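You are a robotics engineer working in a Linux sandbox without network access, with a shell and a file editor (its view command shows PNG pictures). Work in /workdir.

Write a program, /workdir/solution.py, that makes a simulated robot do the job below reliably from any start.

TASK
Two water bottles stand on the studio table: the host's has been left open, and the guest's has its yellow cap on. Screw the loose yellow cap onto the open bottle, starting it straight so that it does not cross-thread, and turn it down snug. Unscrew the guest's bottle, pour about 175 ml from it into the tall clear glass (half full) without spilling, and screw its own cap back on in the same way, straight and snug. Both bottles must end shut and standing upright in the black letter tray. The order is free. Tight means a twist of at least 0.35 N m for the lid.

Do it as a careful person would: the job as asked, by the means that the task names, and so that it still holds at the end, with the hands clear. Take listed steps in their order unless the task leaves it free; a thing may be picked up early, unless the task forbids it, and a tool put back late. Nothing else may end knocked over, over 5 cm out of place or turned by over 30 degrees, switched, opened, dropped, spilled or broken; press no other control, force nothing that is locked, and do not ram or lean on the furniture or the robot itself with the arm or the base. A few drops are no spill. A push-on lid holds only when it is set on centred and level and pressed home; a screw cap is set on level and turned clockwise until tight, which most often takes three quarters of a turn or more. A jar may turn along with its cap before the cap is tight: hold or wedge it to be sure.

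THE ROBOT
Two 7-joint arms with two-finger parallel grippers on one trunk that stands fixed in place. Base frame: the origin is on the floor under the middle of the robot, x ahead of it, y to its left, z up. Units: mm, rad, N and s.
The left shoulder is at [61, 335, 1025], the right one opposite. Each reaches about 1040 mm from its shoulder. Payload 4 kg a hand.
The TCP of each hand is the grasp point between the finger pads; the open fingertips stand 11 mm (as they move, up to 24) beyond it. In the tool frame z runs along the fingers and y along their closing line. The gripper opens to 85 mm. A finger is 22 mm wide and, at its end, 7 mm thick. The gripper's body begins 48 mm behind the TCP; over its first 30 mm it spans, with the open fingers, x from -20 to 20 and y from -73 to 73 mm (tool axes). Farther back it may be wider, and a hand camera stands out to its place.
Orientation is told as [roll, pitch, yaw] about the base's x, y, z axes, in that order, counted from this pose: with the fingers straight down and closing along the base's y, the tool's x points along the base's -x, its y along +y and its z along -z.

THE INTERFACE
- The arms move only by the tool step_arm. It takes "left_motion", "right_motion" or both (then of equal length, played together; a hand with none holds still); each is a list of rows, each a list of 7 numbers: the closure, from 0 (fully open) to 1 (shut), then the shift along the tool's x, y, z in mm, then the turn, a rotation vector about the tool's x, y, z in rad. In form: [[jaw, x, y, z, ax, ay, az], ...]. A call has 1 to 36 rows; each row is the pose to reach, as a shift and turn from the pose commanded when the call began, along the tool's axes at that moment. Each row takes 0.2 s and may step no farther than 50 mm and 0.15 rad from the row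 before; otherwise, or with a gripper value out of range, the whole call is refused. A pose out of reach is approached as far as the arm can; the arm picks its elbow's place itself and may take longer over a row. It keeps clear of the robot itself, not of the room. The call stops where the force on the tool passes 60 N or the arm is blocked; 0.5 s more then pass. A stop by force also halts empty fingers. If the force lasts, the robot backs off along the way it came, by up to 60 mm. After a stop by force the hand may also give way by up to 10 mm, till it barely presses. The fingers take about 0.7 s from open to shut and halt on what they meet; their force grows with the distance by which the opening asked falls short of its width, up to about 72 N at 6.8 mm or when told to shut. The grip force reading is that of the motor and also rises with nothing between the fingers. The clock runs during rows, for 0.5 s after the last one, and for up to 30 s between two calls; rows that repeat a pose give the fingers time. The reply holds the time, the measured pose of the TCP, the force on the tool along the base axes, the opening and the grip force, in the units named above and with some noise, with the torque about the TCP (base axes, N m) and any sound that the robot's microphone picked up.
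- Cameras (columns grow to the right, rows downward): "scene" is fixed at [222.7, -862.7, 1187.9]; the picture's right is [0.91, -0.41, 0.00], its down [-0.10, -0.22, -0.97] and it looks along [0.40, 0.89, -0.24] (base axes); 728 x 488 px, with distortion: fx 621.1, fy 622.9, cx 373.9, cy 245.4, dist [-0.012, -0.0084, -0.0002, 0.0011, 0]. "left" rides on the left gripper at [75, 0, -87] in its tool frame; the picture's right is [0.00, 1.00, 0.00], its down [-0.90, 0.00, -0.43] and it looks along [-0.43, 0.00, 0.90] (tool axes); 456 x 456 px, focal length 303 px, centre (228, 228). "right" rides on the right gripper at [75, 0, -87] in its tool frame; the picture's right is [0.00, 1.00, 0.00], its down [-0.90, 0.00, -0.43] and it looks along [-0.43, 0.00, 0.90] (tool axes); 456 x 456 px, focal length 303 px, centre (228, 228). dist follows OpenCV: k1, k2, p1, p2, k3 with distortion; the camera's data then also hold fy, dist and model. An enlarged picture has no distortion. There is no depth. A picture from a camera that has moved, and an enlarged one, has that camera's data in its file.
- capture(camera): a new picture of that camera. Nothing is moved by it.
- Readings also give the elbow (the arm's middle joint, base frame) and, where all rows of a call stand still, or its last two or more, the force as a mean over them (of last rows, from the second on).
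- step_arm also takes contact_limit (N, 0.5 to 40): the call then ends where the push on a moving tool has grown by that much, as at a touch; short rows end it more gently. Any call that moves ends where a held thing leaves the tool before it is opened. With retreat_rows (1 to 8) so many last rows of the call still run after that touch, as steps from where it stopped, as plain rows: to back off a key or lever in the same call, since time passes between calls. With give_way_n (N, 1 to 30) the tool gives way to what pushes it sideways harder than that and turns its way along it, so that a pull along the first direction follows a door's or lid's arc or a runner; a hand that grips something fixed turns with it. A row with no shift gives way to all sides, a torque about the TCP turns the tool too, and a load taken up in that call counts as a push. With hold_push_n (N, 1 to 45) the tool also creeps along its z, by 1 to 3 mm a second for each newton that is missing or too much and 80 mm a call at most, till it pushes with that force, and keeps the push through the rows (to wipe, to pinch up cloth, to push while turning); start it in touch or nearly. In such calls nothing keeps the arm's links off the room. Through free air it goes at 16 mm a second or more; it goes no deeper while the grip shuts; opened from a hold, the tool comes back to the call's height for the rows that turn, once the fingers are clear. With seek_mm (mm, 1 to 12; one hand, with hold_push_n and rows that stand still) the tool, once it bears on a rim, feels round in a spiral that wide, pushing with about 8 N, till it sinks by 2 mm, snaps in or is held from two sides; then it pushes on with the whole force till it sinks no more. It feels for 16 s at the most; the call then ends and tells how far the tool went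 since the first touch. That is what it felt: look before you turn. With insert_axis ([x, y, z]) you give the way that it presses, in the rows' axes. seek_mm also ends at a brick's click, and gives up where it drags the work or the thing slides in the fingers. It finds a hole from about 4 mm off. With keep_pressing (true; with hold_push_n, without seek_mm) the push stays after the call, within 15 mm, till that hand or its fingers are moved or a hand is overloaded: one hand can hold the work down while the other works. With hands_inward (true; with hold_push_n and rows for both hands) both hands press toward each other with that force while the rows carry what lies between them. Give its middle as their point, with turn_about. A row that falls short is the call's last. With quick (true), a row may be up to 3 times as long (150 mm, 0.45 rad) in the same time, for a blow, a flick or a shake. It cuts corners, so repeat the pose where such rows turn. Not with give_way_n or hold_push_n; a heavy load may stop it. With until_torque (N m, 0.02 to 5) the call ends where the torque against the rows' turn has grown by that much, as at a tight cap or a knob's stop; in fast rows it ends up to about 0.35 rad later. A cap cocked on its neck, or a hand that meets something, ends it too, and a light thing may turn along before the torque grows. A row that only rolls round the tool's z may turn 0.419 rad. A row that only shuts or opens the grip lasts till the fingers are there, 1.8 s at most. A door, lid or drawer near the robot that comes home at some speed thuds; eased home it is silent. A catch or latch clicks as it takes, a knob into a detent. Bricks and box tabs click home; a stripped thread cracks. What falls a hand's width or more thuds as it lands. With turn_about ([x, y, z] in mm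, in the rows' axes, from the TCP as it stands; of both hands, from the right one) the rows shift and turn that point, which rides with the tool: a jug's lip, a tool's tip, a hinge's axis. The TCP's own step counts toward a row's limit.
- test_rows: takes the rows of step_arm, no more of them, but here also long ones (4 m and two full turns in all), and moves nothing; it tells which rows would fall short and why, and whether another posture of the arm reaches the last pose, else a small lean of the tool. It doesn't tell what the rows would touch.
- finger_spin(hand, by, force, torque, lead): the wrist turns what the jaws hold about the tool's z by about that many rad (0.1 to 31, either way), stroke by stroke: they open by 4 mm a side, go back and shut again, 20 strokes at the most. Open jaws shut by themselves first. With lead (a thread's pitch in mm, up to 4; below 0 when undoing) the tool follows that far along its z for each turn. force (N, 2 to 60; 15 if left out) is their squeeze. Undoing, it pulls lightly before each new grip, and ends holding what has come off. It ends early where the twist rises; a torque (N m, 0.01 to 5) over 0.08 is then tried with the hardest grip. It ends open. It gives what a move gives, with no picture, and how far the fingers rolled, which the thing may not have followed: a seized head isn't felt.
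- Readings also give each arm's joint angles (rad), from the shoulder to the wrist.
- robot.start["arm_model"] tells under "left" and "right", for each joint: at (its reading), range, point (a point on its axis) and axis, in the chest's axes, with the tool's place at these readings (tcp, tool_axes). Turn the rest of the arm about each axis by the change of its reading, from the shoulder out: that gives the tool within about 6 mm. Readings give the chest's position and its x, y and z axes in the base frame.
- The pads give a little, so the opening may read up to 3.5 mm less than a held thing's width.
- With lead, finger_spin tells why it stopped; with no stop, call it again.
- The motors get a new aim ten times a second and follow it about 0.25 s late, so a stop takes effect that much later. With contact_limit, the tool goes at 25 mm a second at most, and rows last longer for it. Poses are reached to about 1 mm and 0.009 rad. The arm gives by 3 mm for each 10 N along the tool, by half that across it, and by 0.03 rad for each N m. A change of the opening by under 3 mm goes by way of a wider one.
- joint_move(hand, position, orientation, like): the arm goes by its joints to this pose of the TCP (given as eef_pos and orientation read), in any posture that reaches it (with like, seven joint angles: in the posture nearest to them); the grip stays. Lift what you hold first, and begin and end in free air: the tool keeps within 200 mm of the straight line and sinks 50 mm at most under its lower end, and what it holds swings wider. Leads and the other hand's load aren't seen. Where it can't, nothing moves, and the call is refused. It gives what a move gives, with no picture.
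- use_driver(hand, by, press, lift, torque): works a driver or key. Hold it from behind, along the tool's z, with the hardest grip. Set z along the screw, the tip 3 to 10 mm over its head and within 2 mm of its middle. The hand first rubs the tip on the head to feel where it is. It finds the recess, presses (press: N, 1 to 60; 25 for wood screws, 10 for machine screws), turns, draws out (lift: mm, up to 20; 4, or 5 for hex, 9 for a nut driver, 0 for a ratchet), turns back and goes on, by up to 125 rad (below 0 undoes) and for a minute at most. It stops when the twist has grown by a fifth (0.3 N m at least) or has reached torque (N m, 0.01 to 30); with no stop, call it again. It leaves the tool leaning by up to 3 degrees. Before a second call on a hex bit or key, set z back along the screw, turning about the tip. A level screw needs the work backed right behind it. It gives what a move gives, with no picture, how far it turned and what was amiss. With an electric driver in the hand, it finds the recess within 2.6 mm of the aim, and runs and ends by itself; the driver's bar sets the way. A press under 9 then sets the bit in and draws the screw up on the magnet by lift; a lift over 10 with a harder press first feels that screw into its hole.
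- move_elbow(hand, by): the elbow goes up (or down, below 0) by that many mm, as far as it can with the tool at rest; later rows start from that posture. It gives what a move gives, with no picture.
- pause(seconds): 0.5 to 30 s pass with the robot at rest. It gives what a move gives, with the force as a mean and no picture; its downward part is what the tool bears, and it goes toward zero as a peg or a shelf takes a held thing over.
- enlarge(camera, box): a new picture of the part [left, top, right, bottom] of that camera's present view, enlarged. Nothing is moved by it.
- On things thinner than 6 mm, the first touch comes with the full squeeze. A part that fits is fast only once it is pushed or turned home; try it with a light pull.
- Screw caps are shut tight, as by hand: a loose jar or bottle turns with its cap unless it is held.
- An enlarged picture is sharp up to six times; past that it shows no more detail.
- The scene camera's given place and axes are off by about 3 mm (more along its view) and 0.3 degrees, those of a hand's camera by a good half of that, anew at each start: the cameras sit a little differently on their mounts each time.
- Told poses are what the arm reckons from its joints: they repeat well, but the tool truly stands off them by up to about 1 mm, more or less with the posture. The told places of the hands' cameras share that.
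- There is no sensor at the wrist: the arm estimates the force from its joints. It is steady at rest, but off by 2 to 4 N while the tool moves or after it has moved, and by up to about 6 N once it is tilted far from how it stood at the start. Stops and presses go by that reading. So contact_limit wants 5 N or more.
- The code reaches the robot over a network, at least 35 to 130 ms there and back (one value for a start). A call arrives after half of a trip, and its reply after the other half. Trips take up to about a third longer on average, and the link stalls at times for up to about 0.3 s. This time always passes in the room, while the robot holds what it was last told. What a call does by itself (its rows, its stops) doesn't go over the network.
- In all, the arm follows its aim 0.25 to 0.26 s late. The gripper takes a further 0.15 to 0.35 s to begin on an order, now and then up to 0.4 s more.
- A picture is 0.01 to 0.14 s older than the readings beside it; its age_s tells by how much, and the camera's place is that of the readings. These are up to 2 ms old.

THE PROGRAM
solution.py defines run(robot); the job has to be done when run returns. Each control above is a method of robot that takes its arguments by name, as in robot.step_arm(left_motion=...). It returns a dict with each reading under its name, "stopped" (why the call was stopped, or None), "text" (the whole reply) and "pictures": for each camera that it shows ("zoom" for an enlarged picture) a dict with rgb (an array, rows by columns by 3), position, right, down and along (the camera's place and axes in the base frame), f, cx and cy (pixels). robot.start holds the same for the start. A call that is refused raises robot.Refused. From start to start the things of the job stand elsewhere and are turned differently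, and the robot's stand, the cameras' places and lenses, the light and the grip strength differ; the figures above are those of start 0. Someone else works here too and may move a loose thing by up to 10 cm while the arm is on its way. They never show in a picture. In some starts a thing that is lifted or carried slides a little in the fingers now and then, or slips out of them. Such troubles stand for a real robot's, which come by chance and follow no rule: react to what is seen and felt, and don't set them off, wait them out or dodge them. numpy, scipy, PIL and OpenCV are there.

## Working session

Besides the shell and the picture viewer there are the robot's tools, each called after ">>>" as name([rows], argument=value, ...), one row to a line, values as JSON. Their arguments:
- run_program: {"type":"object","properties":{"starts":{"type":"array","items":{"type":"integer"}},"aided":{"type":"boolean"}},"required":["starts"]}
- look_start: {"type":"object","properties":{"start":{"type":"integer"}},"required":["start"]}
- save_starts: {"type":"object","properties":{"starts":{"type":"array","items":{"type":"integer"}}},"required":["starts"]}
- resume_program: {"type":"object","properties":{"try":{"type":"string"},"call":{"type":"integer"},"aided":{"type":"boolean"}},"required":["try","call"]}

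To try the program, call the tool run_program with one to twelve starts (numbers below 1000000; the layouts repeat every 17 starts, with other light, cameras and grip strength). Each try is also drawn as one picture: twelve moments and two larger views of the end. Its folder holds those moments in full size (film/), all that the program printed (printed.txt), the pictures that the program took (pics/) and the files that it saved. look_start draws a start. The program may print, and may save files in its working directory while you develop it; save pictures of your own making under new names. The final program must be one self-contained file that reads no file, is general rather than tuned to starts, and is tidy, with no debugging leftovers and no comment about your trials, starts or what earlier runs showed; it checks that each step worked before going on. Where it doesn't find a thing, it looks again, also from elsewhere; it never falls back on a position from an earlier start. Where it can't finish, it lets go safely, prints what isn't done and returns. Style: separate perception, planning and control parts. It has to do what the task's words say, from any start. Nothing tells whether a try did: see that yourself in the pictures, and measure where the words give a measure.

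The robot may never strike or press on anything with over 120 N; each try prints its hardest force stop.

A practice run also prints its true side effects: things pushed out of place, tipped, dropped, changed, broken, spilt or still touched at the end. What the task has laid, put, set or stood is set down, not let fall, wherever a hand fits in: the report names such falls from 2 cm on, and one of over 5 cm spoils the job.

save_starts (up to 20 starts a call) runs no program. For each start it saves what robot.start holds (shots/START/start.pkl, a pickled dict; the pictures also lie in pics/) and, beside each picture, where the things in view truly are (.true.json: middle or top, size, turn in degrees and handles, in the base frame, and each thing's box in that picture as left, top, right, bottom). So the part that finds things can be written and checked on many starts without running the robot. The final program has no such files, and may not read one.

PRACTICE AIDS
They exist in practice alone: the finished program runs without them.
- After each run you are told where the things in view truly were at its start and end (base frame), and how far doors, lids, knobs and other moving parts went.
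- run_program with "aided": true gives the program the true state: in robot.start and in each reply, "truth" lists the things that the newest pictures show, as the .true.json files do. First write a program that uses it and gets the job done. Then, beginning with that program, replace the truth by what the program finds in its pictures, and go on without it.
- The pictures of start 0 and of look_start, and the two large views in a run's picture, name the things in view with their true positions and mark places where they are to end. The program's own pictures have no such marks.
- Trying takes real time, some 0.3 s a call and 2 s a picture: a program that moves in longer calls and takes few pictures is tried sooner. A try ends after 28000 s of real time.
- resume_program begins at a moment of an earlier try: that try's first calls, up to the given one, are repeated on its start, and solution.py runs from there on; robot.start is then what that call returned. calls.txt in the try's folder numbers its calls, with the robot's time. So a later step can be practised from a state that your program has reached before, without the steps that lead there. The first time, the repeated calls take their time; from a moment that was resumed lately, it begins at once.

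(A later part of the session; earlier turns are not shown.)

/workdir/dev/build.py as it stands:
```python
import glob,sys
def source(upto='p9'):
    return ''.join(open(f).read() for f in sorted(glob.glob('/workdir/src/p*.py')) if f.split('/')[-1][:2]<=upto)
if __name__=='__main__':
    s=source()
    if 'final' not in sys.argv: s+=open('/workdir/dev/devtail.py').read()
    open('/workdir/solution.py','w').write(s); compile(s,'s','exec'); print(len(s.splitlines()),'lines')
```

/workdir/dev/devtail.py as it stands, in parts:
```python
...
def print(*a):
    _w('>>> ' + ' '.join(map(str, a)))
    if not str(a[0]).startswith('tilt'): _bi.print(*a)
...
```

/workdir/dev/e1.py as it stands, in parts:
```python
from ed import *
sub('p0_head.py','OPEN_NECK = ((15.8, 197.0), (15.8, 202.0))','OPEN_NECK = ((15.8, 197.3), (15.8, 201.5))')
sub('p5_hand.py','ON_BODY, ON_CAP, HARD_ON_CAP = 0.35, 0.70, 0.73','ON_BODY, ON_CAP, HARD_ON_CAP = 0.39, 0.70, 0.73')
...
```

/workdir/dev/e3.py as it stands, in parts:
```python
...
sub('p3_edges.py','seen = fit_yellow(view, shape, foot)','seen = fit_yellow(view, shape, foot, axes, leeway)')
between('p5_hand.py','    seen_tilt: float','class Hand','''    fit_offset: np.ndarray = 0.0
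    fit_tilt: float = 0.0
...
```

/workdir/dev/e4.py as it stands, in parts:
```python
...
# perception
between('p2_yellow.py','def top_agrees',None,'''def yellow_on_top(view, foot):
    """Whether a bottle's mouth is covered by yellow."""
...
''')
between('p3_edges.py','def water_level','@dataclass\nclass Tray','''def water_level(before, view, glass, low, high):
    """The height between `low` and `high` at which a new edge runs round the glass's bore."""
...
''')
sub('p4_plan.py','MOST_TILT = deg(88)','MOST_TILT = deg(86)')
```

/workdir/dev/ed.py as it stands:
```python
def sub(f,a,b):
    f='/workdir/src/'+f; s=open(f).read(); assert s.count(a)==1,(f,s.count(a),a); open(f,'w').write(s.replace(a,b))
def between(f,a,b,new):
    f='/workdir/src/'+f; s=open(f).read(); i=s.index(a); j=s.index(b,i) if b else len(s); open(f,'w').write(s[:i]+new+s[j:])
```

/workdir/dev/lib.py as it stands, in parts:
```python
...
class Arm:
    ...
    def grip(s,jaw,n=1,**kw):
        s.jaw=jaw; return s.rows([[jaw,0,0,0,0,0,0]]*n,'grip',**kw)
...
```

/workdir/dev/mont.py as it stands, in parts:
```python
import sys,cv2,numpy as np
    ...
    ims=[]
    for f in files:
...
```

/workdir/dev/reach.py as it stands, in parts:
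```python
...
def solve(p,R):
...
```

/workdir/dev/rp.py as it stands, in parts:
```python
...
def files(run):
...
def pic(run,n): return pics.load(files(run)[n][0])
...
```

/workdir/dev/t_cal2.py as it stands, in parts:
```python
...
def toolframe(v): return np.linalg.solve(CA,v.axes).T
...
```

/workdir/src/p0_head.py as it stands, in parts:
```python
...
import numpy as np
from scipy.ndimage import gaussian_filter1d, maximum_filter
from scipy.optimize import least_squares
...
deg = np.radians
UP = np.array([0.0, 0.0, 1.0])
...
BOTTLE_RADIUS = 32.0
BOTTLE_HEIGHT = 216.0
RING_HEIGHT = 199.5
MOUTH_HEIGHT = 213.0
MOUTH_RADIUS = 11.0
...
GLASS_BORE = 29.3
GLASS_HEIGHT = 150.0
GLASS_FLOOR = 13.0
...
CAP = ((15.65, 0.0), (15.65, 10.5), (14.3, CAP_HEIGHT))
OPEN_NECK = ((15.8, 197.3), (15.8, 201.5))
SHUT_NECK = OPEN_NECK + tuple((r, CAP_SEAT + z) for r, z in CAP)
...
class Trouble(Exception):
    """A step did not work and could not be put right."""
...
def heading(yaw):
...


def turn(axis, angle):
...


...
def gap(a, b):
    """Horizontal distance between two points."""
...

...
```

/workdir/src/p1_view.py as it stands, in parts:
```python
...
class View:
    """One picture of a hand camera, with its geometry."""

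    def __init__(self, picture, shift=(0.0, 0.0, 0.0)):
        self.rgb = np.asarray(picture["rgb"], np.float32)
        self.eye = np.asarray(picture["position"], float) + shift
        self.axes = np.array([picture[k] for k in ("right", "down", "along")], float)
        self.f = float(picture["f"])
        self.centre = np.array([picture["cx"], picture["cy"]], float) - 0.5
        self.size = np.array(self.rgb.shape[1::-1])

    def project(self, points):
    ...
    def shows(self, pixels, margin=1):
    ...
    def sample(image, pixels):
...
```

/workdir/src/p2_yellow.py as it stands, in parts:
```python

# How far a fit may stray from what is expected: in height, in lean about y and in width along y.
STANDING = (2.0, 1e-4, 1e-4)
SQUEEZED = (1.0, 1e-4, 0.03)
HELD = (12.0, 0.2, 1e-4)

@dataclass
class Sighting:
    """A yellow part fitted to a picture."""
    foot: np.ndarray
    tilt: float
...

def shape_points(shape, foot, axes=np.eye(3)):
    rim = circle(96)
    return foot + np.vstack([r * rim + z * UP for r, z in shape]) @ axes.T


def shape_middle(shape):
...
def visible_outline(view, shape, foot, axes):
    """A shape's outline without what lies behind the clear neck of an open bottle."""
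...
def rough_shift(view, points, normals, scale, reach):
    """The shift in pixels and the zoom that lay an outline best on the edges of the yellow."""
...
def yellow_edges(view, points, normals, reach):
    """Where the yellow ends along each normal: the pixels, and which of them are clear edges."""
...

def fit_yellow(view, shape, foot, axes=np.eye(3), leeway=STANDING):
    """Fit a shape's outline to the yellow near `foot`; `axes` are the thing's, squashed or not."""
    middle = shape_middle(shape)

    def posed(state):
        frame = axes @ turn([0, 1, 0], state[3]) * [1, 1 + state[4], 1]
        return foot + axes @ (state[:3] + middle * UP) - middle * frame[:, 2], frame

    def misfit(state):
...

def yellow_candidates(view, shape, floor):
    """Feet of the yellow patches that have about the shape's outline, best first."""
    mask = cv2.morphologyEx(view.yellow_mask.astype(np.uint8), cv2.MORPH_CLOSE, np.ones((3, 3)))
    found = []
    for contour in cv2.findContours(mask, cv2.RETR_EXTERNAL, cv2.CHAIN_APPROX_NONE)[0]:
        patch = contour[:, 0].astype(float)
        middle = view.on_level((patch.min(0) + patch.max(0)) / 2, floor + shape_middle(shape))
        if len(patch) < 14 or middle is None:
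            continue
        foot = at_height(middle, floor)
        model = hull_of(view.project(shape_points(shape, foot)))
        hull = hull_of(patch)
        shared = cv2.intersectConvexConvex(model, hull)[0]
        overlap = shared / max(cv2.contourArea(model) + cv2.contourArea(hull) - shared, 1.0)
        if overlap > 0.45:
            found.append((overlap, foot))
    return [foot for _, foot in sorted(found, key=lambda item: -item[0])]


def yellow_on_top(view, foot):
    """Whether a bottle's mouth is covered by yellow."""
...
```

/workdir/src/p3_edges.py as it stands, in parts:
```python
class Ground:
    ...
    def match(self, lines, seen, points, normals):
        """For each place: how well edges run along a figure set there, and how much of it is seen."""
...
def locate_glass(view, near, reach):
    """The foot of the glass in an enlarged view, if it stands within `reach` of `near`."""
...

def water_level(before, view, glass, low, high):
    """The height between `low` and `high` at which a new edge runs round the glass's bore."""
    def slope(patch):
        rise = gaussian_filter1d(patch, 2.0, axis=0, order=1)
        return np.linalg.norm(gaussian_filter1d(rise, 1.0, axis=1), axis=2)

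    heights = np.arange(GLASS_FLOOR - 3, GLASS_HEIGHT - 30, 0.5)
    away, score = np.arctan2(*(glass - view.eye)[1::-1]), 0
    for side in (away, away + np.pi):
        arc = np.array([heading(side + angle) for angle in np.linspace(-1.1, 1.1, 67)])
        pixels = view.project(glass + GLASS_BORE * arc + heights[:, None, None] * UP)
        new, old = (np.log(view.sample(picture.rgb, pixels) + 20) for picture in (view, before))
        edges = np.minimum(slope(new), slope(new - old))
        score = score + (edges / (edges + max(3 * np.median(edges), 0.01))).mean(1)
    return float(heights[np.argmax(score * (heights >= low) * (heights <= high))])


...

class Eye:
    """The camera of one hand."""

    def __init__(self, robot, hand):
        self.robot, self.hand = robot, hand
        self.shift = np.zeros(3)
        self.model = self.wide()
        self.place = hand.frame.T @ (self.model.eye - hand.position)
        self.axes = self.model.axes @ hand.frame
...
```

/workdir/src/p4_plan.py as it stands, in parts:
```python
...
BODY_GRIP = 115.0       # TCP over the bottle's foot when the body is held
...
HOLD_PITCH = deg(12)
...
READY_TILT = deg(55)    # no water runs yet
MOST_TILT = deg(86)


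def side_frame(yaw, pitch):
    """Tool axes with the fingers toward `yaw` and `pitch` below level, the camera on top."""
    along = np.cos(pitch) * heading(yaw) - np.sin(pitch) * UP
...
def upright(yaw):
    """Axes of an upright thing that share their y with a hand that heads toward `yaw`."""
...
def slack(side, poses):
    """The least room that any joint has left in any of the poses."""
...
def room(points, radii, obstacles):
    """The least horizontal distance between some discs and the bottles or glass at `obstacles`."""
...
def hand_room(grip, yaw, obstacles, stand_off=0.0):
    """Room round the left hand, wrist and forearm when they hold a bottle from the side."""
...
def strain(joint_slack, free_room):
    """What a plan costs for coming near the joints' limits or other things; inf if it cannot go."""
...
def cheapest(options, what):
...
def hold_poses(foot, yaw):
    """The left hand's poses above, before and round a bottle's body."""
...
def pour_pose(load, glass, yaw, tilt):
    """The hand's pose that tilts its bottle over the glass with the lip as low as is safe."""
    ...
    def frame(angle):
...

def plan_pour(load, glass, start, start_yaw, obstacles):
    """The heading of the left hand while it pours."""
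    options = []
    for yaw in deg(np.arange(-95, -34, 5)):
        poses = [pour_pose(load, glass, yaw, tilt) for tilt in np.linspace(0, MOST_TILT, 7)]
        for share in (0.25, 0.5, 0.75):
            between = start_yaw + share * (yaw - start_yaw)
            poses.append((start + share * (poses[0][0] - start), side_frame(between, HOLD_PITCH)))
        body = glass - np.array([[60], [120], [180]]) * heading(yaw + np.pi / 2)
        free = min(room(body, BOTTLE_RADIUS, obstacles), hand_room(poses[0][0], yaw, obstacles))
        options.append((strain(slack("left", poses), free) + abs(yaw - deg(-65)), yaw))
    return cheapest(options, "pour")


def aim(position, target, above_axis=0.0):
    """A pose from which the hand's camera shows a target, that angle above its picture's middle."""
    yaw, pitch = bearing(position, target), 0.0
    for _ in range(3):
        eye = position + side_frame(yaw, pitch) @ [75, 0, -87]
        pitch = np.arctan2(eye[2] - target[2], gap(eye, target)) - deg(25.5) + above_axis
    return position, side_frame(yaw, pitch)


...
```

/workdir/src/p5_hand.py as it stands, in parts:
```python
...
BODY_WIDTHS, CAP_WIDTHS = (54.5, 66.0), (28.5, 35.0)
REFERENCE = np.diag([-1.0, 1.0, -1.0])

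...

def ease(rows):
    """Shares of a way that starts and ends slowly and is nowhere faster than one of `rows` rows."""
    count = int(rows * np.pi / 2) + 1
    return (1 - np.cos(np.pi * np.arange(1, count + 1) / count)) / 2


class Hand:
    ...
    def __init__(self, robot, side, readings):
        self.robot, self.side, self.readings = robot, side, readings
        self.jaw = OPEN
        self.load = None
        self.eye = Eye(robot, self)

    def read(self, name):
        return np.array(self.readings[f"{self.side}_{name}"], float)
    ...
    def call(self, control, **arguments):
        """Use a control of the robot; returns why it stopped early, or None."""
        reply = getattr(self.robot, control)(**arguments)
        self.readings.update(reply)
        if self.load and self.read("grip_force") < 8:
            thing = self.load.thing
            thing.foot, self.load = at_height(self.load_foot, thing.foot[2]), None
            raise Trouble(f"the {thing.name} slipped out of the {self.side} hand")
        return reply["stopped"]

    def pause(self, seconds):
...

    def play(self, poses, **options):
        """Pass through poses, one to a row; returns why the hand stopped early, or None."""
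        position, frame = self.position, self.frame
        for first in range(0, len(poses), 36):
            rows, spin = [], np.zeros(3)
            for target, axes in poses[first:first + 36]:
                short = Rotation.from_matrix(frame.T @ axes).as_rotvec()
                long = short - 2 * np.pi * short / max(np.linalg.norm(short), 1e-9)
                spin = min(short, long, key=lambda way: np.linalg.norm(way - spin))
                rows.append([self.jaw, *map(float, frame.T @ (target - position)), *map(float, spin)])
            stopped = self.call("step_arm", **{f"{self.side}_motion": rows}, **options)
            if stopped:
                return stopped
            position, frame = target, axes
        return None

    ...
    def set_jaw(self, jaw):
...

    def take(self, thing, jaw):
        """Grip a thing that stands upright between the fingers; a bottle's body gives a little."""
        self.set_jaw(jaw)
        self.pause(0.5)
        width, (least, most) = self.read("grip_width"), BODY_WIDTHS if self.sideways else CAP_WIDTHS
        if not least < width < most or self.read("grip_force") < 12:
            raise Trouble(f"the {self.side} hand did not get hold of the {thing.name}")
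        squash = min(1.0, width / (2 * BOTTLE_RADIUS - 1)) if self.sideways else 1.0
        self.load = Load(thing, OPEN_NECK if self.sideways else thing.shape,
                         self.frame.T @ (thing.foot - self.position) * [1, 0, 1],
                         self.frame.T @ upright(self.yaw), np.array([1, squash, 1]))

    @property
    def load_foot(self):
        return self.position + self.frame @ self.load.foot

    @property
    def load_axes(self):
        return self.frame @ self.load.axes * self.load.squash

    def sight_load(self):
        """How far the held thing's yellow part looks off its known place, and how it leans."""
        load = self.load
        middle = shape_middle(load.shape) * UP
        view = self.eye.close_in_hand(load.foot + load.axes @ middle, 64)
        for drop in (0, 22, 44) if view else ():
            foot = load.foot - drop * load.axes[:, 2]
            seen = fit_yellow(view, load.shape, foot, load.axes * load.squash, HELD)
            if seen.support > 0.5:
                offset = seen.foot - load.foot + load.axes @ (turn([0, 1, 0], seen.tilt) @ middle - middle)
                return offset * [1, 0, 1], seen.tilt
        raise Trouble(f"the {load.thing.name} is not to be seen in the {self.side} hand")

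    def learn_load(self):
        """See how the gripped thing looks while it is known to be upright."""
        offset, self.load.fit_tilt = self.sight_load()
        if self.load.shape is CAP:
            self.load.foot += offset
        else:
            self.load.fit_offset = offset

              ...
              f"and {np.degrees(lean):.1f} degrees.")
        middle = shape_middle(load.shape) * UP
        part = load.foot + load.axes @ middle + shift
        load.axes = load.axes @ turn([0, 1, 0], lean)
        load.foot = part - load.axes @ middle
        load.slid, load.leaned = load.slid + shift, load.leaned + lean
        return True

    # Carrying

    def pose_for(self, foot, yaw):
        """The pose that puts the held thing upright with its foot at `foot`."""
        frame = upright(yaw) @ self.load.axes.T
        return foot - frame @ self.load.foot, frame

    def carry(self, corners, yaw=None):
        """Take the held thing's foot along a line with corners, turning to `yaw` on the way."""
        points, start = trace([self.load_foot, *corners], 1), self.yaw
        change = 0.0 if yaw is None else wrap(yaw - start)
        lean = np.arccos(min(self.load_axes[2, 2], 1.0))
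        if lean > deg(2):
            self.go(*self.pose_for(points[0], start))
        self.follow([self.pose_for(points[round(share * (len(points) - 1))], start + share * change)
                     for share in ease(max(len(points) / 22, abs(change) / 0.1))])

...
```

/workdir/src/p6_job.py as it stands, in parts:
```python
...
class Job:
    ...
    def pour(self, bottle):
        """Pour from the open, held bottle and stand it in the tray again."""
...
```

View /tmp/m.png

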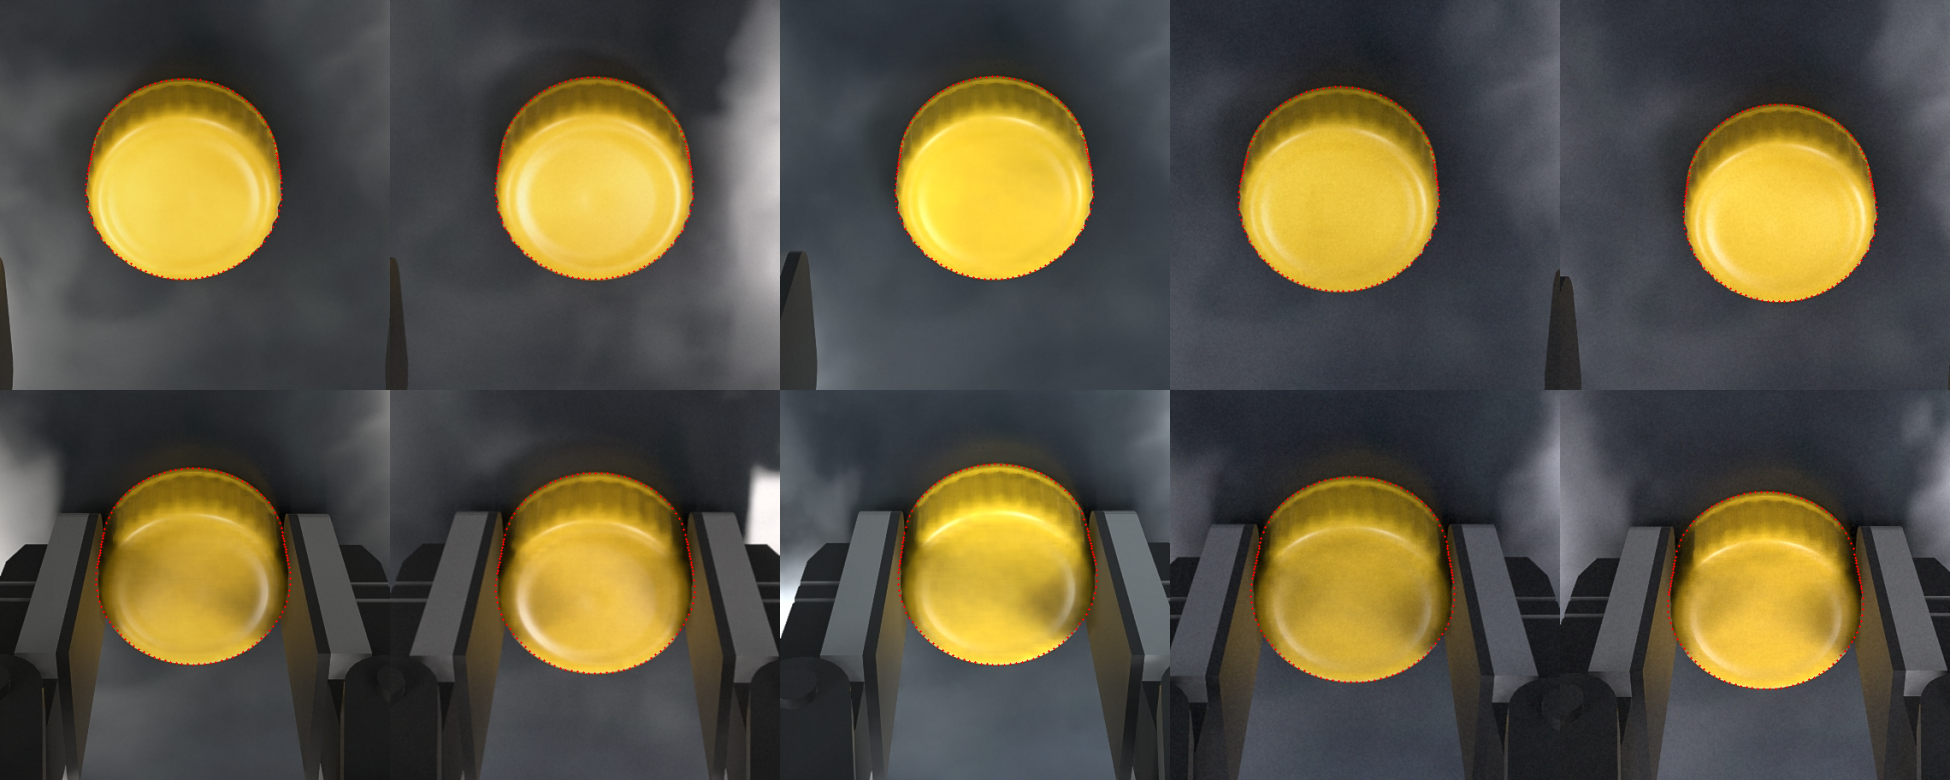

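```bash
cd /workdir/dev && cat > t_mount3.py <<'EOF'
from t_cal2 import *
for s in (3,5):
    run=f'013_start{s}'; F=rp.files(run); L={int(l.split()[0]):l for l in open(f'/workdir/runs/{run}/log.txt') if re.match(r'\d+ ',l)}
    for n,(f,w) in F.items():
        if n>145: break
        l=L.get(n-1,'')
        P=re.findall(r' ([LR]) p\[([^\]]*)\]',l)
        if not P: continue
        v=View(rp.pic(run,n)); R=toolframe(v)
        m,h=min(((R.T@(v.eye-np.array(p.split(),float)),h) for h,p in P),key=lambda m:np.linalg.norm(m[0]-CP))
        if np.linalg.norm(m-CP)<10 and h=='R': print(s,n,h,m,l.split()[2],w[-40:],v.eye)
EOF
python3 t_mount3.py; cat pics.py; cat ../runs/013_start5/pics/069_zoom.json | head -c 600
```

```text
3 9 R [ 75.41  -1.36 -87.33] joint_move persist/survey/wide [ 380.9 -126.3 1305. ]
3 14 R [ 75.43  -1.46 -87.46] step_arm persist/survey/wide [ 381.9 -419.4 1304.5]
3 43 R [ 76.66   0.19 -87.64] joint_move t/cap_host/shut/fetch_cap/close/enlarged [ 609.9  -74.8 1140.5]
3 46 R [ 74.31  -0.56 -87.28] step_arm rate/measure_neck/measure/close/enlarged [ 655.1 -215.4 1140.9]
3 50 R [ 75.29  -1.65 -87.49] joint_move _cap/home_in/spot/measure/close/enlarged [ 573.7 -318.3 1187.9]
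3 52 R [ 75.42  -1.74 -87.36] step_arm etch_cap/pick_cap/measure/close/enlarged [ 574.1 -316.1  902.5]
3 56 R [ 75.4   -1.38 -87.56] pause n_load/sight_load/close_in_hand/enlarged [ 575.5 -314.6  863.3]
3 58 R [ 75.16  -1.46 -87.6 ] step_arm k_load/sight_load/close_in_hand/enlarged [ 576.1 -314.1  878.8]
3 61 R [ 76.01   1.18 -86.85] joint_move k_load/sight_load/close_in_hand/enlarged [ 545.6 -130.8 1187.1]
3 63 R [ 75.68   1.62 -87.4 ] step_arm _cap/measure_neck/measure/close/enlarged [ 543.5 -131.  1137.4]
3 65 R [ 75.96   1.55 -87.24] step_arm k_load/sight_load/close_in_hand/enlarged [ 543.5 -129.6 1088.6]
3 129 R [ 74.     1.03 -87.77] step_arm crew/measure_neck/measure/close/enlarged [ 535.6  -66.2 1110.4]
3 133 R [ 74.33   0.94 -87.32] pause n_load/sight_load/close_in_hand/enlarged [ 535.3  -63.1 1071.6]
3 138 R [ 75.47   1.34 -87.14] step_arm k_load/sight_load/close_in_hand/enlarged [ 496.5   -5.3 1145.4]
5 10 R [ 74.34   1.   -87.96] joint_move persist/survey/wide [ 380.4 -128.9 1304.7]
5 19 R [ 74.32   1.16 -88.31] step_arm persist/survey/wide [ 379.  -421.6 1304.3]
5 49 R [ 74.26  -1.19 -87.5 ] joint_move t/cap_host/shut/fetch_cap/close/enlarged [ 505.   -79.2 1140.2]
5 52 R [ 75.62   1.54 -87.37] step_arm rate/measure_neck/measure/close/enlarged [ 559.2 -218.1 1139.8]
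5 56 R [ 74.21   1.81 -87.55] joint_move _cap/home_in/spot/measure/close/enlarged [ 470.9 -337.7 1187.4]
5 58 R [ 74.26   1.32 -87.78] step_arm etch_cap/pick_cap/measure/close/enlarged [ 472.2 -340.4  903.7]
5 62 R [ 74.27   1.67 -87.64] pause n_load/sight_load/close_in_hand/enlarged [ 471.7 -339.2  863.9]
5 64 R [ 73.86   1.48 -87.14] step_arm k_load/sight_load/close_in_hand/enlarged [ 472.  -338.4  878.3]
5 67 R [ 75.92  -1.14 -87.56] joint_move k_load/sight_load/close_in_hand/enlarged [ 444.  -143.5 1187.3]
5 69 R [ 76.09  -1.29 -87.66] step_arm _cap/measure_neck/measure/close/enlarged [ 447.1 -143.8 1138.3]
5 71 R [ 75.86  -1.43 -87.15] step_arm k_load/sight_load/close_in_hand/enlarged [ 447.  -145.2 1090. ]
5 94 R [ 76.02  -0.99 -87.18] joint_move k_load/sight_load/close_in_hand/enlarged [ 450.7 -143.7 1187.3]
5 96 R [ 75.74  -1.25 -87.7 ] step_arm _cap/measure_neck/measure/close/enlarged [ 452.4 -144.3 1137.7]
5 98 R [ 75.78  -1.49 -87.4 ] step_arm k_load/sight_load/close_in_hand/enlarged [ 447.8 -143.7 1091.1]
import json,cv2,numpy as np
def load(f):
    f=f[:-4] if f.endswith('.png') else f
    d=json.load(open(f+'.json')); d={k:(np.array(v) if isinstance(v,list) else v) for k,v in d.items()}
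    d['rgb']=cv2.imread(f+'.png')[:,:,::-1].copy(); return d
def proj(pic,P):
    d=np.array(P,float)-pic['position']; z=d@pic['along']
    return np.stack([pic['cx']+pic['f']*(d@pic['right'])/z,pic['cy']+pic.get('fy',pic['f'])*(d@pic['down'])/z],-1)
def circ(c,r,n=72):
    a=np.linspace(0,2*np.pi,n,endpoint=False); return np.array(c,float)+r*np.stack([np.cos(a),np.sin(a),0*a],1)
def big(pic,s): return cv2.resize(pic['rgb'][:,:,::-1],None,fx=s,fy=s,interpolation=cv2.INTER_CUBIC)
def dots(im,pic,P,s,col=(0,0,255),r=1):
    for u,v in proj(pic,P)*s: cv2.circle(im,(int(u),int(v)),r,col,-1)
def unwrap(pic,c,half=45,z0=-10,z1=230,s=4,front=None):
    """picture resampled on the vertical plane through c facing the camera (or on the front of a cylinder)"""
    c=np.array(c,float); d=pic['position']-c; d[2]=0; d/=np.linalg.norm(d); e=np.array([-d[1],d[0],0])
    X,Z=np.meshgrid(np.arange(-half,half,1/s),np.arange(z1,z0,-1/s))
    P=c+X[...,None]*e+Z[...,None]*np.array([0,0,1.])
    if front: P=P+np.sign(front)*np.sqrt(np.maximum(front**2-X**2,0))[...,None]*d
    uv=proj(pic,P).astype(np.float32)-0.5
    im=cv2.remap(pic['rgb'][:,:,::-1].copy(),uv[...,0],uv[...,1],cv2.INTER_CUBIC)
    return im
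def ruler(im,half,z0,z1,s):
    for z in range(0,z1,10):
        y=int((z1-z)*s); cv2.line(im,(0,y),(14,y),(0,255,0),1); cv2.putText(im,str(z),(16,y+4),0,0.35,(0,255,0),1)
        for x in range(-30,31,10): cv2.circle(im,(int((x+half)*s),y),1,(0,0,255),-1)
    return imcat: ../runs/013_start5/pics/069_zoom.json: No such file or directory
```

```bash
cd /workdir && mkdir -p old && cp -r src old/src_013 && cd dev && grep 'TRUE tall glass' ../runs/013_start[3456]/log.txt | awk -F: '!s[$1]++' ; grep -h -A1 'look_into/measure_glass' ../runs/013_start[3456]/log.txt | grep glass_cand | cut -c1-50 | uniq | head -20; cat > /tmp/e.py <<'EOF'
import sys; sys.path.insert(0,'/workdir/dev')
from ed import *
# ---- p0
sub('p0_head.py','RING_HEIGHT = 199.5\n','')
sub('p0_head.py','from scipy.ndimage import gaussian_filter1d, maximum_filter','from scipy.ndimage import gaussian_filter, gaussian_filter1d, maximum_filter')
# ---- p1
sub('p1_view.py','''    def __init__(self, picture, shift=(0.0, 0.0, 0.0)):
        self.rgb = np.asarray(picture["rgb"], np.float32)
        self.eye = np.asarray(picture["position"], float) + shift
        self.axes = np.array([picture[k] for k in ("right", "down", "along")], float)
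''','''    def __init__(self, picture, eye=None, axes=None):
        self.rgb = np.asarray(picture["rgb"], np.float32)
        self.eye = np.asarray(picture["position"], float) if eye is None else eye
        told = np.array([picture[k] for k in ("right", "down", "along")], float)
        self.axes = told if axes is None else axes
''')
# ---- p2
between('p2_yellow.py','\n\n# How far a fit may stray','\n\ndef shape_points','')
between('p2_yellow.py','def fit_yellow','\n\ndef yellow_candidates','''def fit_yellow(view, shape, foot, axes=np.eye(3), leeway=2.0):
    """Fit a shape's outline to the yellow near `foot`; `leeway` is the doubt about its height.

    Returns the fitted foot and the share of the outline that lies on edges.
    """
    def placed(state):
        return foot + axes @ state[:3]

    def misfit(state):
        pixels = view.project(shape_points(shape, placed(state), axes))
        return ((pixels @ normals.T).max(0) - np.sum(edges * normals, 1)) / scale + state[3]

    def residuals(state):
        errors = misfit(state)
        return np.append(errors / np.hypot(1, errors / reach * 2) / max(0.15, 0.8 / scale), state / loose)

    centre = foot + shape_middle(shape) * axes[:, 2]
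    scale = view.scale(centre)
    points, normals = visible_outline(view, shape, foot, axes)
    shift, zoom = rough_shift(view, points, normals, scale, 14)
    shift = shift + (1 - zoom) * (points.mean(0) - view.project(centre))
    moved = view.eye + (centre + shift @ view.axes[:2] / scale - view.eye) / zoom
    state = np.append(np.linalg.solve(axes, moved - centre), 0.0)
    loose = np.array([50, 50, leeway, 0.04 + 0.2 / scale])
    for reach in (1.6, 1.0, 0.7):
        points, normals = visible_outline(view, shape, placed(state), axes)
        edges, clear = yellow_edges(view, points, normals, max(2.0, reach * scale))
        if clear.sum() < 20:
            return foot, 0.0
        edges, normals = edges[clear], normals[clear]
        state = least_squares(residuals, state, x_scale=loose, max_nfev=15).x
    close = np.abs(misfit(state)) < max(0.4, 1.5 / scale)
    return placed(state), close.sum() / max(view.shows(points, 2).sum(), 35) * (abs(state[3]) < 0.5)
''')
# ---- p3
between('p3_edges.py','def water_level','\n\n@dataclass\nclass Tray','''def level_lines(patch):
    """How clearly a level edge runs through each point of a patch whose rows are heights."""
    rise, run = (gaussian_filter((gaussian_filter(patch, (1.5, 2.5, 0), order) ** 2).sum(2), (1.5, 1))
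                 for order in ((1, 0, 0), (0, 1, 0)))
    return np.maximum(rise - 4 * run, 0) / (rise + 4 * run + 3 * np.median(rise) + 1e-6)


def water_level(before, view, glass, expected):
    """The height near `expected` at which a new line runs round the glass's bore, or None."""
    heights = np.arange(GLASS_FLOOR - 5, GLASS_HEIGHT - 30, 0.5)
    away, score = np.arctan2(*(glass - view.eye)[1::-1]), 1.0
    for side in (away, away + np.pi):
        arc = np.array([heading(side + angle) for angle in np.linspace(-1.1, 1.1, 130)])
        pixels = view.project(glass + GLASS_BORE * arc + heights[:, None, None] * UP)
        new, old = (level_lines(np.log(seen.sample(seen.rgb, pixels) + 20)) for seen in (view, before))
        score = score * np.sqrt(gaussian_filter1d(np.maximum(new - old, 0).mean(1), 1.5))
    score[np.abs(heights - expected) > 22] = 0
    return float(heights[score.argmax()]) if score.max() > 0.12 else None
''')
between('p3_edges.py','class Eye:',None,'''CAMERA_PLACE = np.array([75.0, 0.0, -87.0])
CAMERA_DIP = deg(25.5)
CAMERA_AXES = np.array([[0, 1, 0], [-1, 0, 0], [0, 0, 1]]) @ turn([0, 1, 0], CAMERA_DIP)


class Eye:
    """The camera of one hand; `place` is where it sits in the tool's axes."""

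    def __init__(self, robot, hand):
        self.robot, self.hand = robot, hand
        self.place = CAMERA_PLACE.copy()
        self.model = self.wide()

    def wide(self):
        return View(self.robot.capture(camera=self.hand.side)["pictures"][self.hand.side])

    def enlarged(self, point, span):
        """An enlarged picture, `span` mm wide, round a point in the tool's axes; None if out of sight."""
        local = CAMERA_AXES @ (point - self.place)
        size, f = self.model.size, self.model.f
        pixel = self.model.centre + f * local[:2] / max(local[2], 1e-3)
        if local[2] < 20 or not self.model.shows(pixel, 0):
            return None
        half = int(np.clip(span / 2 * f / local[2], size.min() / 12, size.min() / 2))
        corner = np.clip(pixel.astype(int) - half, 0, size - 2 * half)
        box = [int(v) for v in (*corner, *(corner + 2 * half))]
        return self.robot.enlarge(camera=self.hand.side, box=box)["pictures"]["zoom"]

    def close(self, point, span):
        """An enlarged view round a point, or None; it is placed by the readings that steer the hand."""
        hand = self.hand
        hand.settle()
        picture = self.enlarged(hand.frame.T @ (point - hand.position), span)
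        return picture and View(picture, hand.position + hand.frame @ self.place)

    def close_in_hand(self, point, span):
        """The same for a point in the tool's axes, as a view in those axes."""
        picture = self.enlarged(point, span)
        return picture and View(picture, self.place, CAMERA_AXES)

    def measure(self, shape, foot, check_top=False):
        """The exact foot of an upright yellow part that stands at about `foot`, or None.

        With `check_top`, a bottle must also be capped just when the shape is.
        """
        view = self.close(foot + shape_middle(shape) * UP, 64)
        if view is None:
            return None
        seen, support = fit_yellow(view, shape, foot)
        if support < 0.6 or abs(seen[2] - foot[2]) > 10:
            return None
        if check_top and shape is not CAP and yellow_on_top(view, seen) != (shape is SHUT_NECK):
            return None
        return seen

    def measure_glass(self, foot, reach=25):
        """The exact foot of a glass that stands at about `foot`, or None."""
        view = self.close(foot + GLASS_HEIGHT / 2 * UP, 190)
        return view and locate_glass(view, foot, reach)
''')
sub('p4_plan.py','''        eye = position + side_frame(yaw, pitch) @ [75, 0, -87]
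        pitch = np.arctan2(eye[2] - target[2], gap(eye, target)) - deg(25.5) + above_axis''','''        eye = position + side_frame(yaw, pitch) @ CAMERA_PLACE
        pitch = np.arctan2(eye[2] - target[2], gap(eye, target)) - CAMERA_DIP + above_axis''')
EOF
python3 /tmp/e.py && python3 -c "
import build; exec(build.source('p4')); print(CAMERA_AXES.round(3))"; head -12 ../src/p2_yellow.py
```

```text
../runs/013_start3/log.txt:      TRUE tall glass [452.0, 237.0, 825.0] tilt 0 yaw -3.0
../runs/013_start4/log.txt:      TRUE tall glass [678.0, 453.0, 825.0] tilt 0 yaw 158.0
../runs/013_start5/log.txt:      TRUE tall glass [491.0, 319.0, 825.0] tilt 0 yaw -110.0
../runs/013_start6/log.txt:      TRUE tall glass [476.0, 216.0, 825.0] tilt 0 yaw 24.0
      glass_candidates 0.57[450 236] 0.08[492 195]
      glass_candidates 0.57[450 238] 0.16[448 296]
      glass_candidates 0.57[450 238] 0.15[449 296]
      glass_candidates 0.48[453 235] 0.16[448 296]
      glass_candidates 0.48[451 238] 0.15[448 296]
      glass_candidates 0.49[452 238] 0.16[449 296]
      glass_candidates 0.47[452 238] 0.16[449 297]
      glass_candidates 0.64[679 455] 0.09[731 427]
      glass_candidates 0.65[679 455] 0.12[713 406]
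      glass_candidates 0.66[678 454] 0.13[730 520]
      glass_candidates 0.66[682 455] 0.14[647 501]
      glass_candidates 0.64[682 455] 0.12[647 502]
      glass_candidates 0.64[682 454] 0.13[648 503]
      glass_candidates 0.65[681 455] 0.11[647 502]
      glass_candidates 0.67[488 315] 0.11[461 368]
      glass_candidates 0.70[488 319] 0.14[466 367]
      glass_candidates 0.69[489 319] 0.14[467 368]
      glass_candidates 0.68[488 318] 0.16[468 368]
      glass_candidates 0.68[488 318] 0.15[466 368]
      glass_candidates 0.69[489 319] 0.16[467 368]
[[ 0.     1.     0.   ]
 [-0.903  0.    -0.431]
 [-0.431  0.     0.903]]


def shape_points(shape, foot, axes=np.eye(3)):
    rim = circle(96)
    return foot + np.vstack([r * rim + z * UP for r, z in shape]) @ axes.T


def shape_middle(shape):
    return (shape[0][1] + shape[-1][1]) / 2


def hull_of(pixels):
```

```bash
cd /workdir/dev && cat > /tmp/e.py <<'EOF'
import sys; sys.path.insert(0,'/workdir/dev')
from ed import *
# ---- p4
between('p4_plan.py','def plan_pour','\n\ndef aim','''def flight_options(start, goal, obstacles):
    """Ways between two (foot, heading) stages for a bottle that is held high from the side."""
    for share, turned, out in product((0.5, 0.0, 1.0), (0.5, 0.0, 1.0), (0, 30, 60)):
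        via = (start[0] + share * (goal[0] - start[0]) + [out, 0, 0],
               start[1] + turned * (goal[1] - start[1]))
        stages = [(a[0] + k * (b[0] - a[0]), a[1] + k * (b[1] - a[1]))
                  for a, b in ((start, via), (via, goal)) for k in (0.2, 0.4, 0.6, 0.8, 1.0)]
        joints = slack("left", [hold_poses(*stage)[2] for stage in stages[:-1]])
        free = room([foot for foot, _ in stages], BOTTLE_RADIUS, obstacles)
        yield strain(joints, free) + out / 60 + abs(share - turned), (via, goal)


def plan_flight(start, goal, obstacles):
    return cheapest(flight_options(start, goal, obstacles), "carry the bottle across")


def plan_pour(load, glass, start, obstacles):
    """The stages that bring a bottle beside the glass; the last has the heading at which to pour."""
    options = []
    for yaw in deg(np.arange(-115, -24, 5)):
        poses = [pour_pose(load, glass, yaw, tilt) for tilt in np.linspace(0, MOST_TILT, 7)]
        position, frame = poses[0]
        body = glass - np.array([[60], [120], [180]]) * heading(yaw + np.pi / 2)
        free = min(room(body, BOTTLE_RADIUS, obstacles), hand_room(position, yaw, obstacles))
        cost = strain(slack("left", poses), free) + abs(yaw - deg(-65))
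        if cost < np.inf:
            ways = flight_options(start, (position + frame @ load.foot, yaw), obstacles)
            options += [(cost + way, stages) for way, stages in ways]
    return cheapest(options, "pour")


def tilt_for(level):
    return deg(np.interp(level, *POUR_CURVE.T[::-1]))


def level_at(tilt):
    return np.interp(np.degrees(tilt), *POUR_CURVE.T)
''')
sub('p4_plan.py','''MOST_TILT = deg(86)
''','''MOST_TILT = deg(86)
POUR_LEVEL = GLASS_FLOOR + 175e3 / (np.pi * GLASS_BORE ** 2)
# The tilt of a full bottle in degrees, and the level in the glass at which it stops running.
POUR_CURVE = np.array([(68, 13), (74, 25), (77, 35), (80, 51), (82, 64), (84, 81), (86, 100)])
''')
# ---- p5
between('p5_hand.py','@dataclass\nclass Load','\n\ndef ease','''@dataclass
class Load:
    """How a held thing sits in the hand, in the tool's axes."""
    thing: Thing
    by_body: bool
    foot: np.ndarray
    axes: np.ndarray
    misfit: np.ndarray = 0.0    # how far its yellow part looks off when it is in its place
    slid: np.ndarray = 0.0
    lean: float = 0.0

    @property
    def shape(self):
        return OPEN_NECK if self.by_body else self.thing.shape

    def has_slid(self, distance):
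        return np.linalg.norm(self.slid) > distance

    def follow(self, shift):
        """Account for a shift of the yellow part: a body slides along itself and swings about the grip."""
        self.slid = self.slid + shift
        if not self.by_body:
            self.foot = self.foot + shift
            return
        across, _, along = shift @ self.axes
        lean = np.clip(self.lean + across / (shape_middle(OPEN_NECK) - BODY_GRIP), -MOST_LEAN, MOST_LEAN)
        swing = turn(self.axes[:, 1], lean - self.lean)
        self.foot = swing @ (self.foot + along * self.axes[:, 2])
        self.axes, self.lean = swing @ self.axes, lean
''')
sub('p5_hand.py','REFERENCE = np.diag','MOST_LEAN = deg(10)\nREFERENCE = np.diag')
sub('p5_hand.py','''        self.load = None
        self.eye = Eye(robot, self)
''','''        self.load = None
        self.at_rest = False
        self.eye = Eye(robot, self)
''')
sub('p5_hand.py','''        self.readings.update(reply)
''','''        self.readings.update(reply)
        self.at_rest = control == "pause"
''')
sub('p5_hand.py','''    def play(self''','''    def settle(self):
        if not self.at_rest:
            self.pause(0.5)

    def play(self''')
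between('p5_hand.py','    def take(self','    # Carrying','''    def take(self, thing, jaw):
        """Grip a thing that stands upright between the fingers."""
        self.set_jaw(jaw)
        self.pause(0.5)
        width, (least, most) = self.read("grip_width"), BODY_WIDTHS if self.sideways else CAP_WIDTHS
        if not least < width < most or self.read("grip_force") < 12:
            raise Trouble(f"the {self.side} hand did not get hold of the {thing.name}")
        self.load = Load(thing, self.sideways, self.frame.T @ (thing.foot - self.position) * [1, 0, 1],
                         self.frame.T @ upright(self.yaw))

    @property
    def load_foot(self):
        return self.position + self.frame @ self.load.foot

    @property
    def load_axis(self):
        return self.frame @ self.load.axes[:, 2]

    def sight_load(self):
        """How far the held thing's yellow part looks off its known place; a bottle's body gives."""
        load = self.load
        squash = min(1.0, self.read("grip_width") / (2 * BOTTLE_RADIUS - 1)) if load.by_body else 1.0
        view = self.eye.close_in_hand(load.foot + shape_middle(load.shape) * load.axes[:, 2], 64)
        for drop in (0, 22, 44) if view else ():
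            foot = load.foot - drop * load.axes[:, 2]
            seen, support = fit_yellow(view, load.shape, foot, load.axes * [1, squash, 1], 12.0)
            if support > 0.5:
                return (seen - load.foot) * [1, 0, 1]
        raise Trouble(f"the {load.thing.name} is not to be seen in the {self.side} hand")

    def learn_load(self):
        """See where a cap sits in the fingers, or how a bottle looks that has not yet been lifted."""
        if self.load.shape is CAP:
            self.load.foot += self.sight_load()
        else:
            self.load.misfit = self.sight_load()

    def check_load(self):
        """Look at the held thing and note how it has slid; returns whether it has."""
        load = self.load
        shift = self.sight_load() - load.misfit
        if np.linalg.norm(shift) < (0.7 if load.shape is CAP else 3.0):
            return False
        print(f"The {load.thing.name} has slid by {np.linalg.norm(shift):.1f} mm.")
        load.follow(shift)
        return True

''')
sub('p5_hand.py','''        lean = np.arccos(min(self.load_axes[2, 2], 1.0))
        if lean > deg(2):
''','''        if self.load_axis[2] < np.cos(deg(2)):
''')
EOF
python3 /tmp/e.py; cat > t_inhand.py <<'EOF'
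import rp,build,glob,sys,re,time; exec(build.source('p5'))
np.set_printoptions(precision=1,suppress=True,linewidth=190)
for run in sys.argv[1:]:
    F=rp.files(run); L={int(l.split()[0]):l for l in open(f'/workdir/runs/{run}/log.txt') if re.match(r'\d+ ',l)}
    out=[]
    for n,(f,w) in F.items():
        if 'sight_load' not in w or n>260: continue
        p=rp.pic(run,n); v=View(p,CAMERA_PLACE,CAMERA_AXES); R=np.linalg.solve(CAMERA_AXES,View(p).axes).T
        st=[(k,m) for k in range(n-1,0,-1) for m in re.findall(r' ([LR]) p\[([^\]]*)\] \S+ \S+ \S+ \S+ w(\S+)',L.get(k,''))]
        tcp=View(p).eye-R@CAMERA_PLACE
        m=[m for k,m in st if np.linalg.norm(np.array(m[1].split(),float)-tcp)<8][0]
        if m[0]=='R' or float(m[2])<50: continue
        Fr=side_frame(0,HOLD_PITCH); A=Fr.T@upright(0); foot=Fr.T@(-115*UP); sq=min(1,float(m[2])/63)
        s,sup=fit_yellow(v,OPEN_NECK,foot,A*[1,sq,1],12.)
        d=(s-foot)@A
        out.append(('\n  L' if 'learn' in w else ' c')+f'{n}:{d[0]:.1f},{d[1]:.1f},{d[2]:.1f}({sup:.2f} w{m[2]})')
    print(run,*out)
EOF
python3 t_inhand.py 013_start2 013_start3 013_start4 013_start5 013_start6 012_start1
```

```text
013_start2 
  L26:0.2,1.2,-3.3(0.95 w57.2)  c29:0.2,1.2,-3.3(0.96 w57.2)  c33:0.3,1.2,-3.3(0.97 w57.2) 
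  L42:0.6,1.7,-2.3(0.91 w57.2)
013_start3 
  L25:1.2,0.2,1.4(0.87 w57.2)  c28:1.1,0.2,1.4(0.86 w57.2)  c32:1.2,0.2,1.4(0.87 w57.2) 
  L41:1.3,-0.2,1.3(0.87 w57.6) 
  L126:0.3,0.8,1.4(0.83 w63.2) 
  L140:-1.7,0.9,1.7(0.81 w63.2)  c144:-1.5,0.9,1.6(0.73 w63.2)  c147:-1.4,0.8,1.6(0.79 w63.2)  c151:-1.4,0.8,1.7(0.79 w63.2)  c197:-1.4,0.7,1.6(0.80 w63.2)  c200:0.7,0.8,0.9(0.71 w62.0) 
  L209:-0.4,0.8,1.9(0.85 w62.0) 
  L241:1.3,0.0,1.7(0.86 w62.0)
013_start4 
  L26:-0.6,-0.4,1.7(0.87 w57.6)  c29:0.0,0.0,0.0(0.00 w53.6) 
  L44:3.2,-1.4,1.6(0.69 w56.4)  c47:3.2,-1.3,1.6(0.69 w56.4)  c51:3.4,-1.3,1.6(0.68 w56.4) 
  L60:1.9,-0.4,2.1(0.81 w56.4) 
  L105:6.4,-0.5,1.7(0.85 w56.4) 
  L133:5.5,-0.9,2.3(0.64 w56.4) 
  L160:6.2,-0.6,1.4(0.87 w56.4) 
  L222:0.6,-0.3,1.6(0.80 w62.4) 
  L237:-4.2,0.1,2.2(0.85 w62.4)  c243:-3.8,0.1,2.2(0.86 w62.4)  c246:-3.6,0.0,2.2(0.87 w62.4)  c250:-3.6,0.1,2.2(0.82 w62.4)
013_start5 
  L31:-0.4,1.5,-0.0(0.99 w57.2)  c34:-0.5,1.5,-0.0(0.98 w57.2)  c38:-0.8,1.5,-0.1(0.96 w57.2) 
  L47:1.2,2.1,-0.2(0.93 w57.2) 
  L92:6.6,1.7,0.0(0.96 w56.7) 
  L154:-0.4,1.9,-0.5(0.93 w62.9) 
  L168:-4.8,2.0,0.1(0.83 w62.9)  c172:-2.9,1.6,0.3(0.77 w62.9)  c175:-3.4,1.9,-0.2(0.87 w62.4)  c177:-3.6,1.9,-0.2(0.85 w62.4)  c181:-3.3,1.9,-0.1(0.84 w62.4)  c195:-3.5,1.9,-0.2(0.87 w62.4)  c198:-1.7,1.4,0.1(0.83 w62.4) 
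  L207:-0.3,2.1,0.1(0.96 w62.1) 
  L237:1.2,1.8,-0.6(0.98 w61.6)
013_start6 
  L28:-0.5,0.7,-1.3(0.99 w59.1)  c31:-0.5,0.7,-1.3(1.00 w59.1)  c35:-0.4,0.7,-1.3(1.00 w59.1) 
  L44:-1.3,0.1,-1.5(0.94 w58.9) 
  L119:-0.1,0.4,-1.7(0.97 w62.9) 
  L133:-0.0,0.4,-1.8(0.96 w62.9)  c137:-0.6,0.3,-1.9(0.87 w62.9) 
  L155:1.4,-0.4,-0.7(0.96 w63.2)  c158:0.9,-0.5,-0.8(0.85 w63.2) 
  L176:-1.0,0.4,-1.1(0.95 w62.9)  c179:-1.4,0.3,-1.2(0.85 w62.9) 
  L197:0.4,0.8,-0.9(0.95 w63.2)  c200:0.1,0.8,-1.0(0.82 w63.2) 
  L218:0.2,0.6,-1.2(0.95 w63.2)  c221:-0.1,0.5,-1.3(0.85 w63.2) 
  L239:1.0,-0.1,-1.2(0.97 w62.9)
012_start1 
  L27:-0.4,-0.1,-1.2(0.94 w58.8)  c30:-0.4,-0.1,-1.2(0.94 w58.8)  c35:-0.7,-0.0,-1.3(0.95 w58.8) 
  L44:-1.4,0.1,-1.0(0.94 w58.4) 
  L119:0.5,0.5,-1.3(0.96 w62.4) 
  L133:0.8,0.5,-1.3(0.99 w62.4)  c137:0.6,0.5,-1.3(0.97 w62.4)  c140:0.8,0.5,-1.3(1.00 w62.4)  c143:0.9,0.5,-1.3(0.96 w62.4)  c166:0.9,0.5,-1.3(0.99 w62.4)  c169:0.7,0.5,-1.3(0.95 w62.4) 
  L178:-0.1,0.5,-1.4(0.99 w62.4)
```

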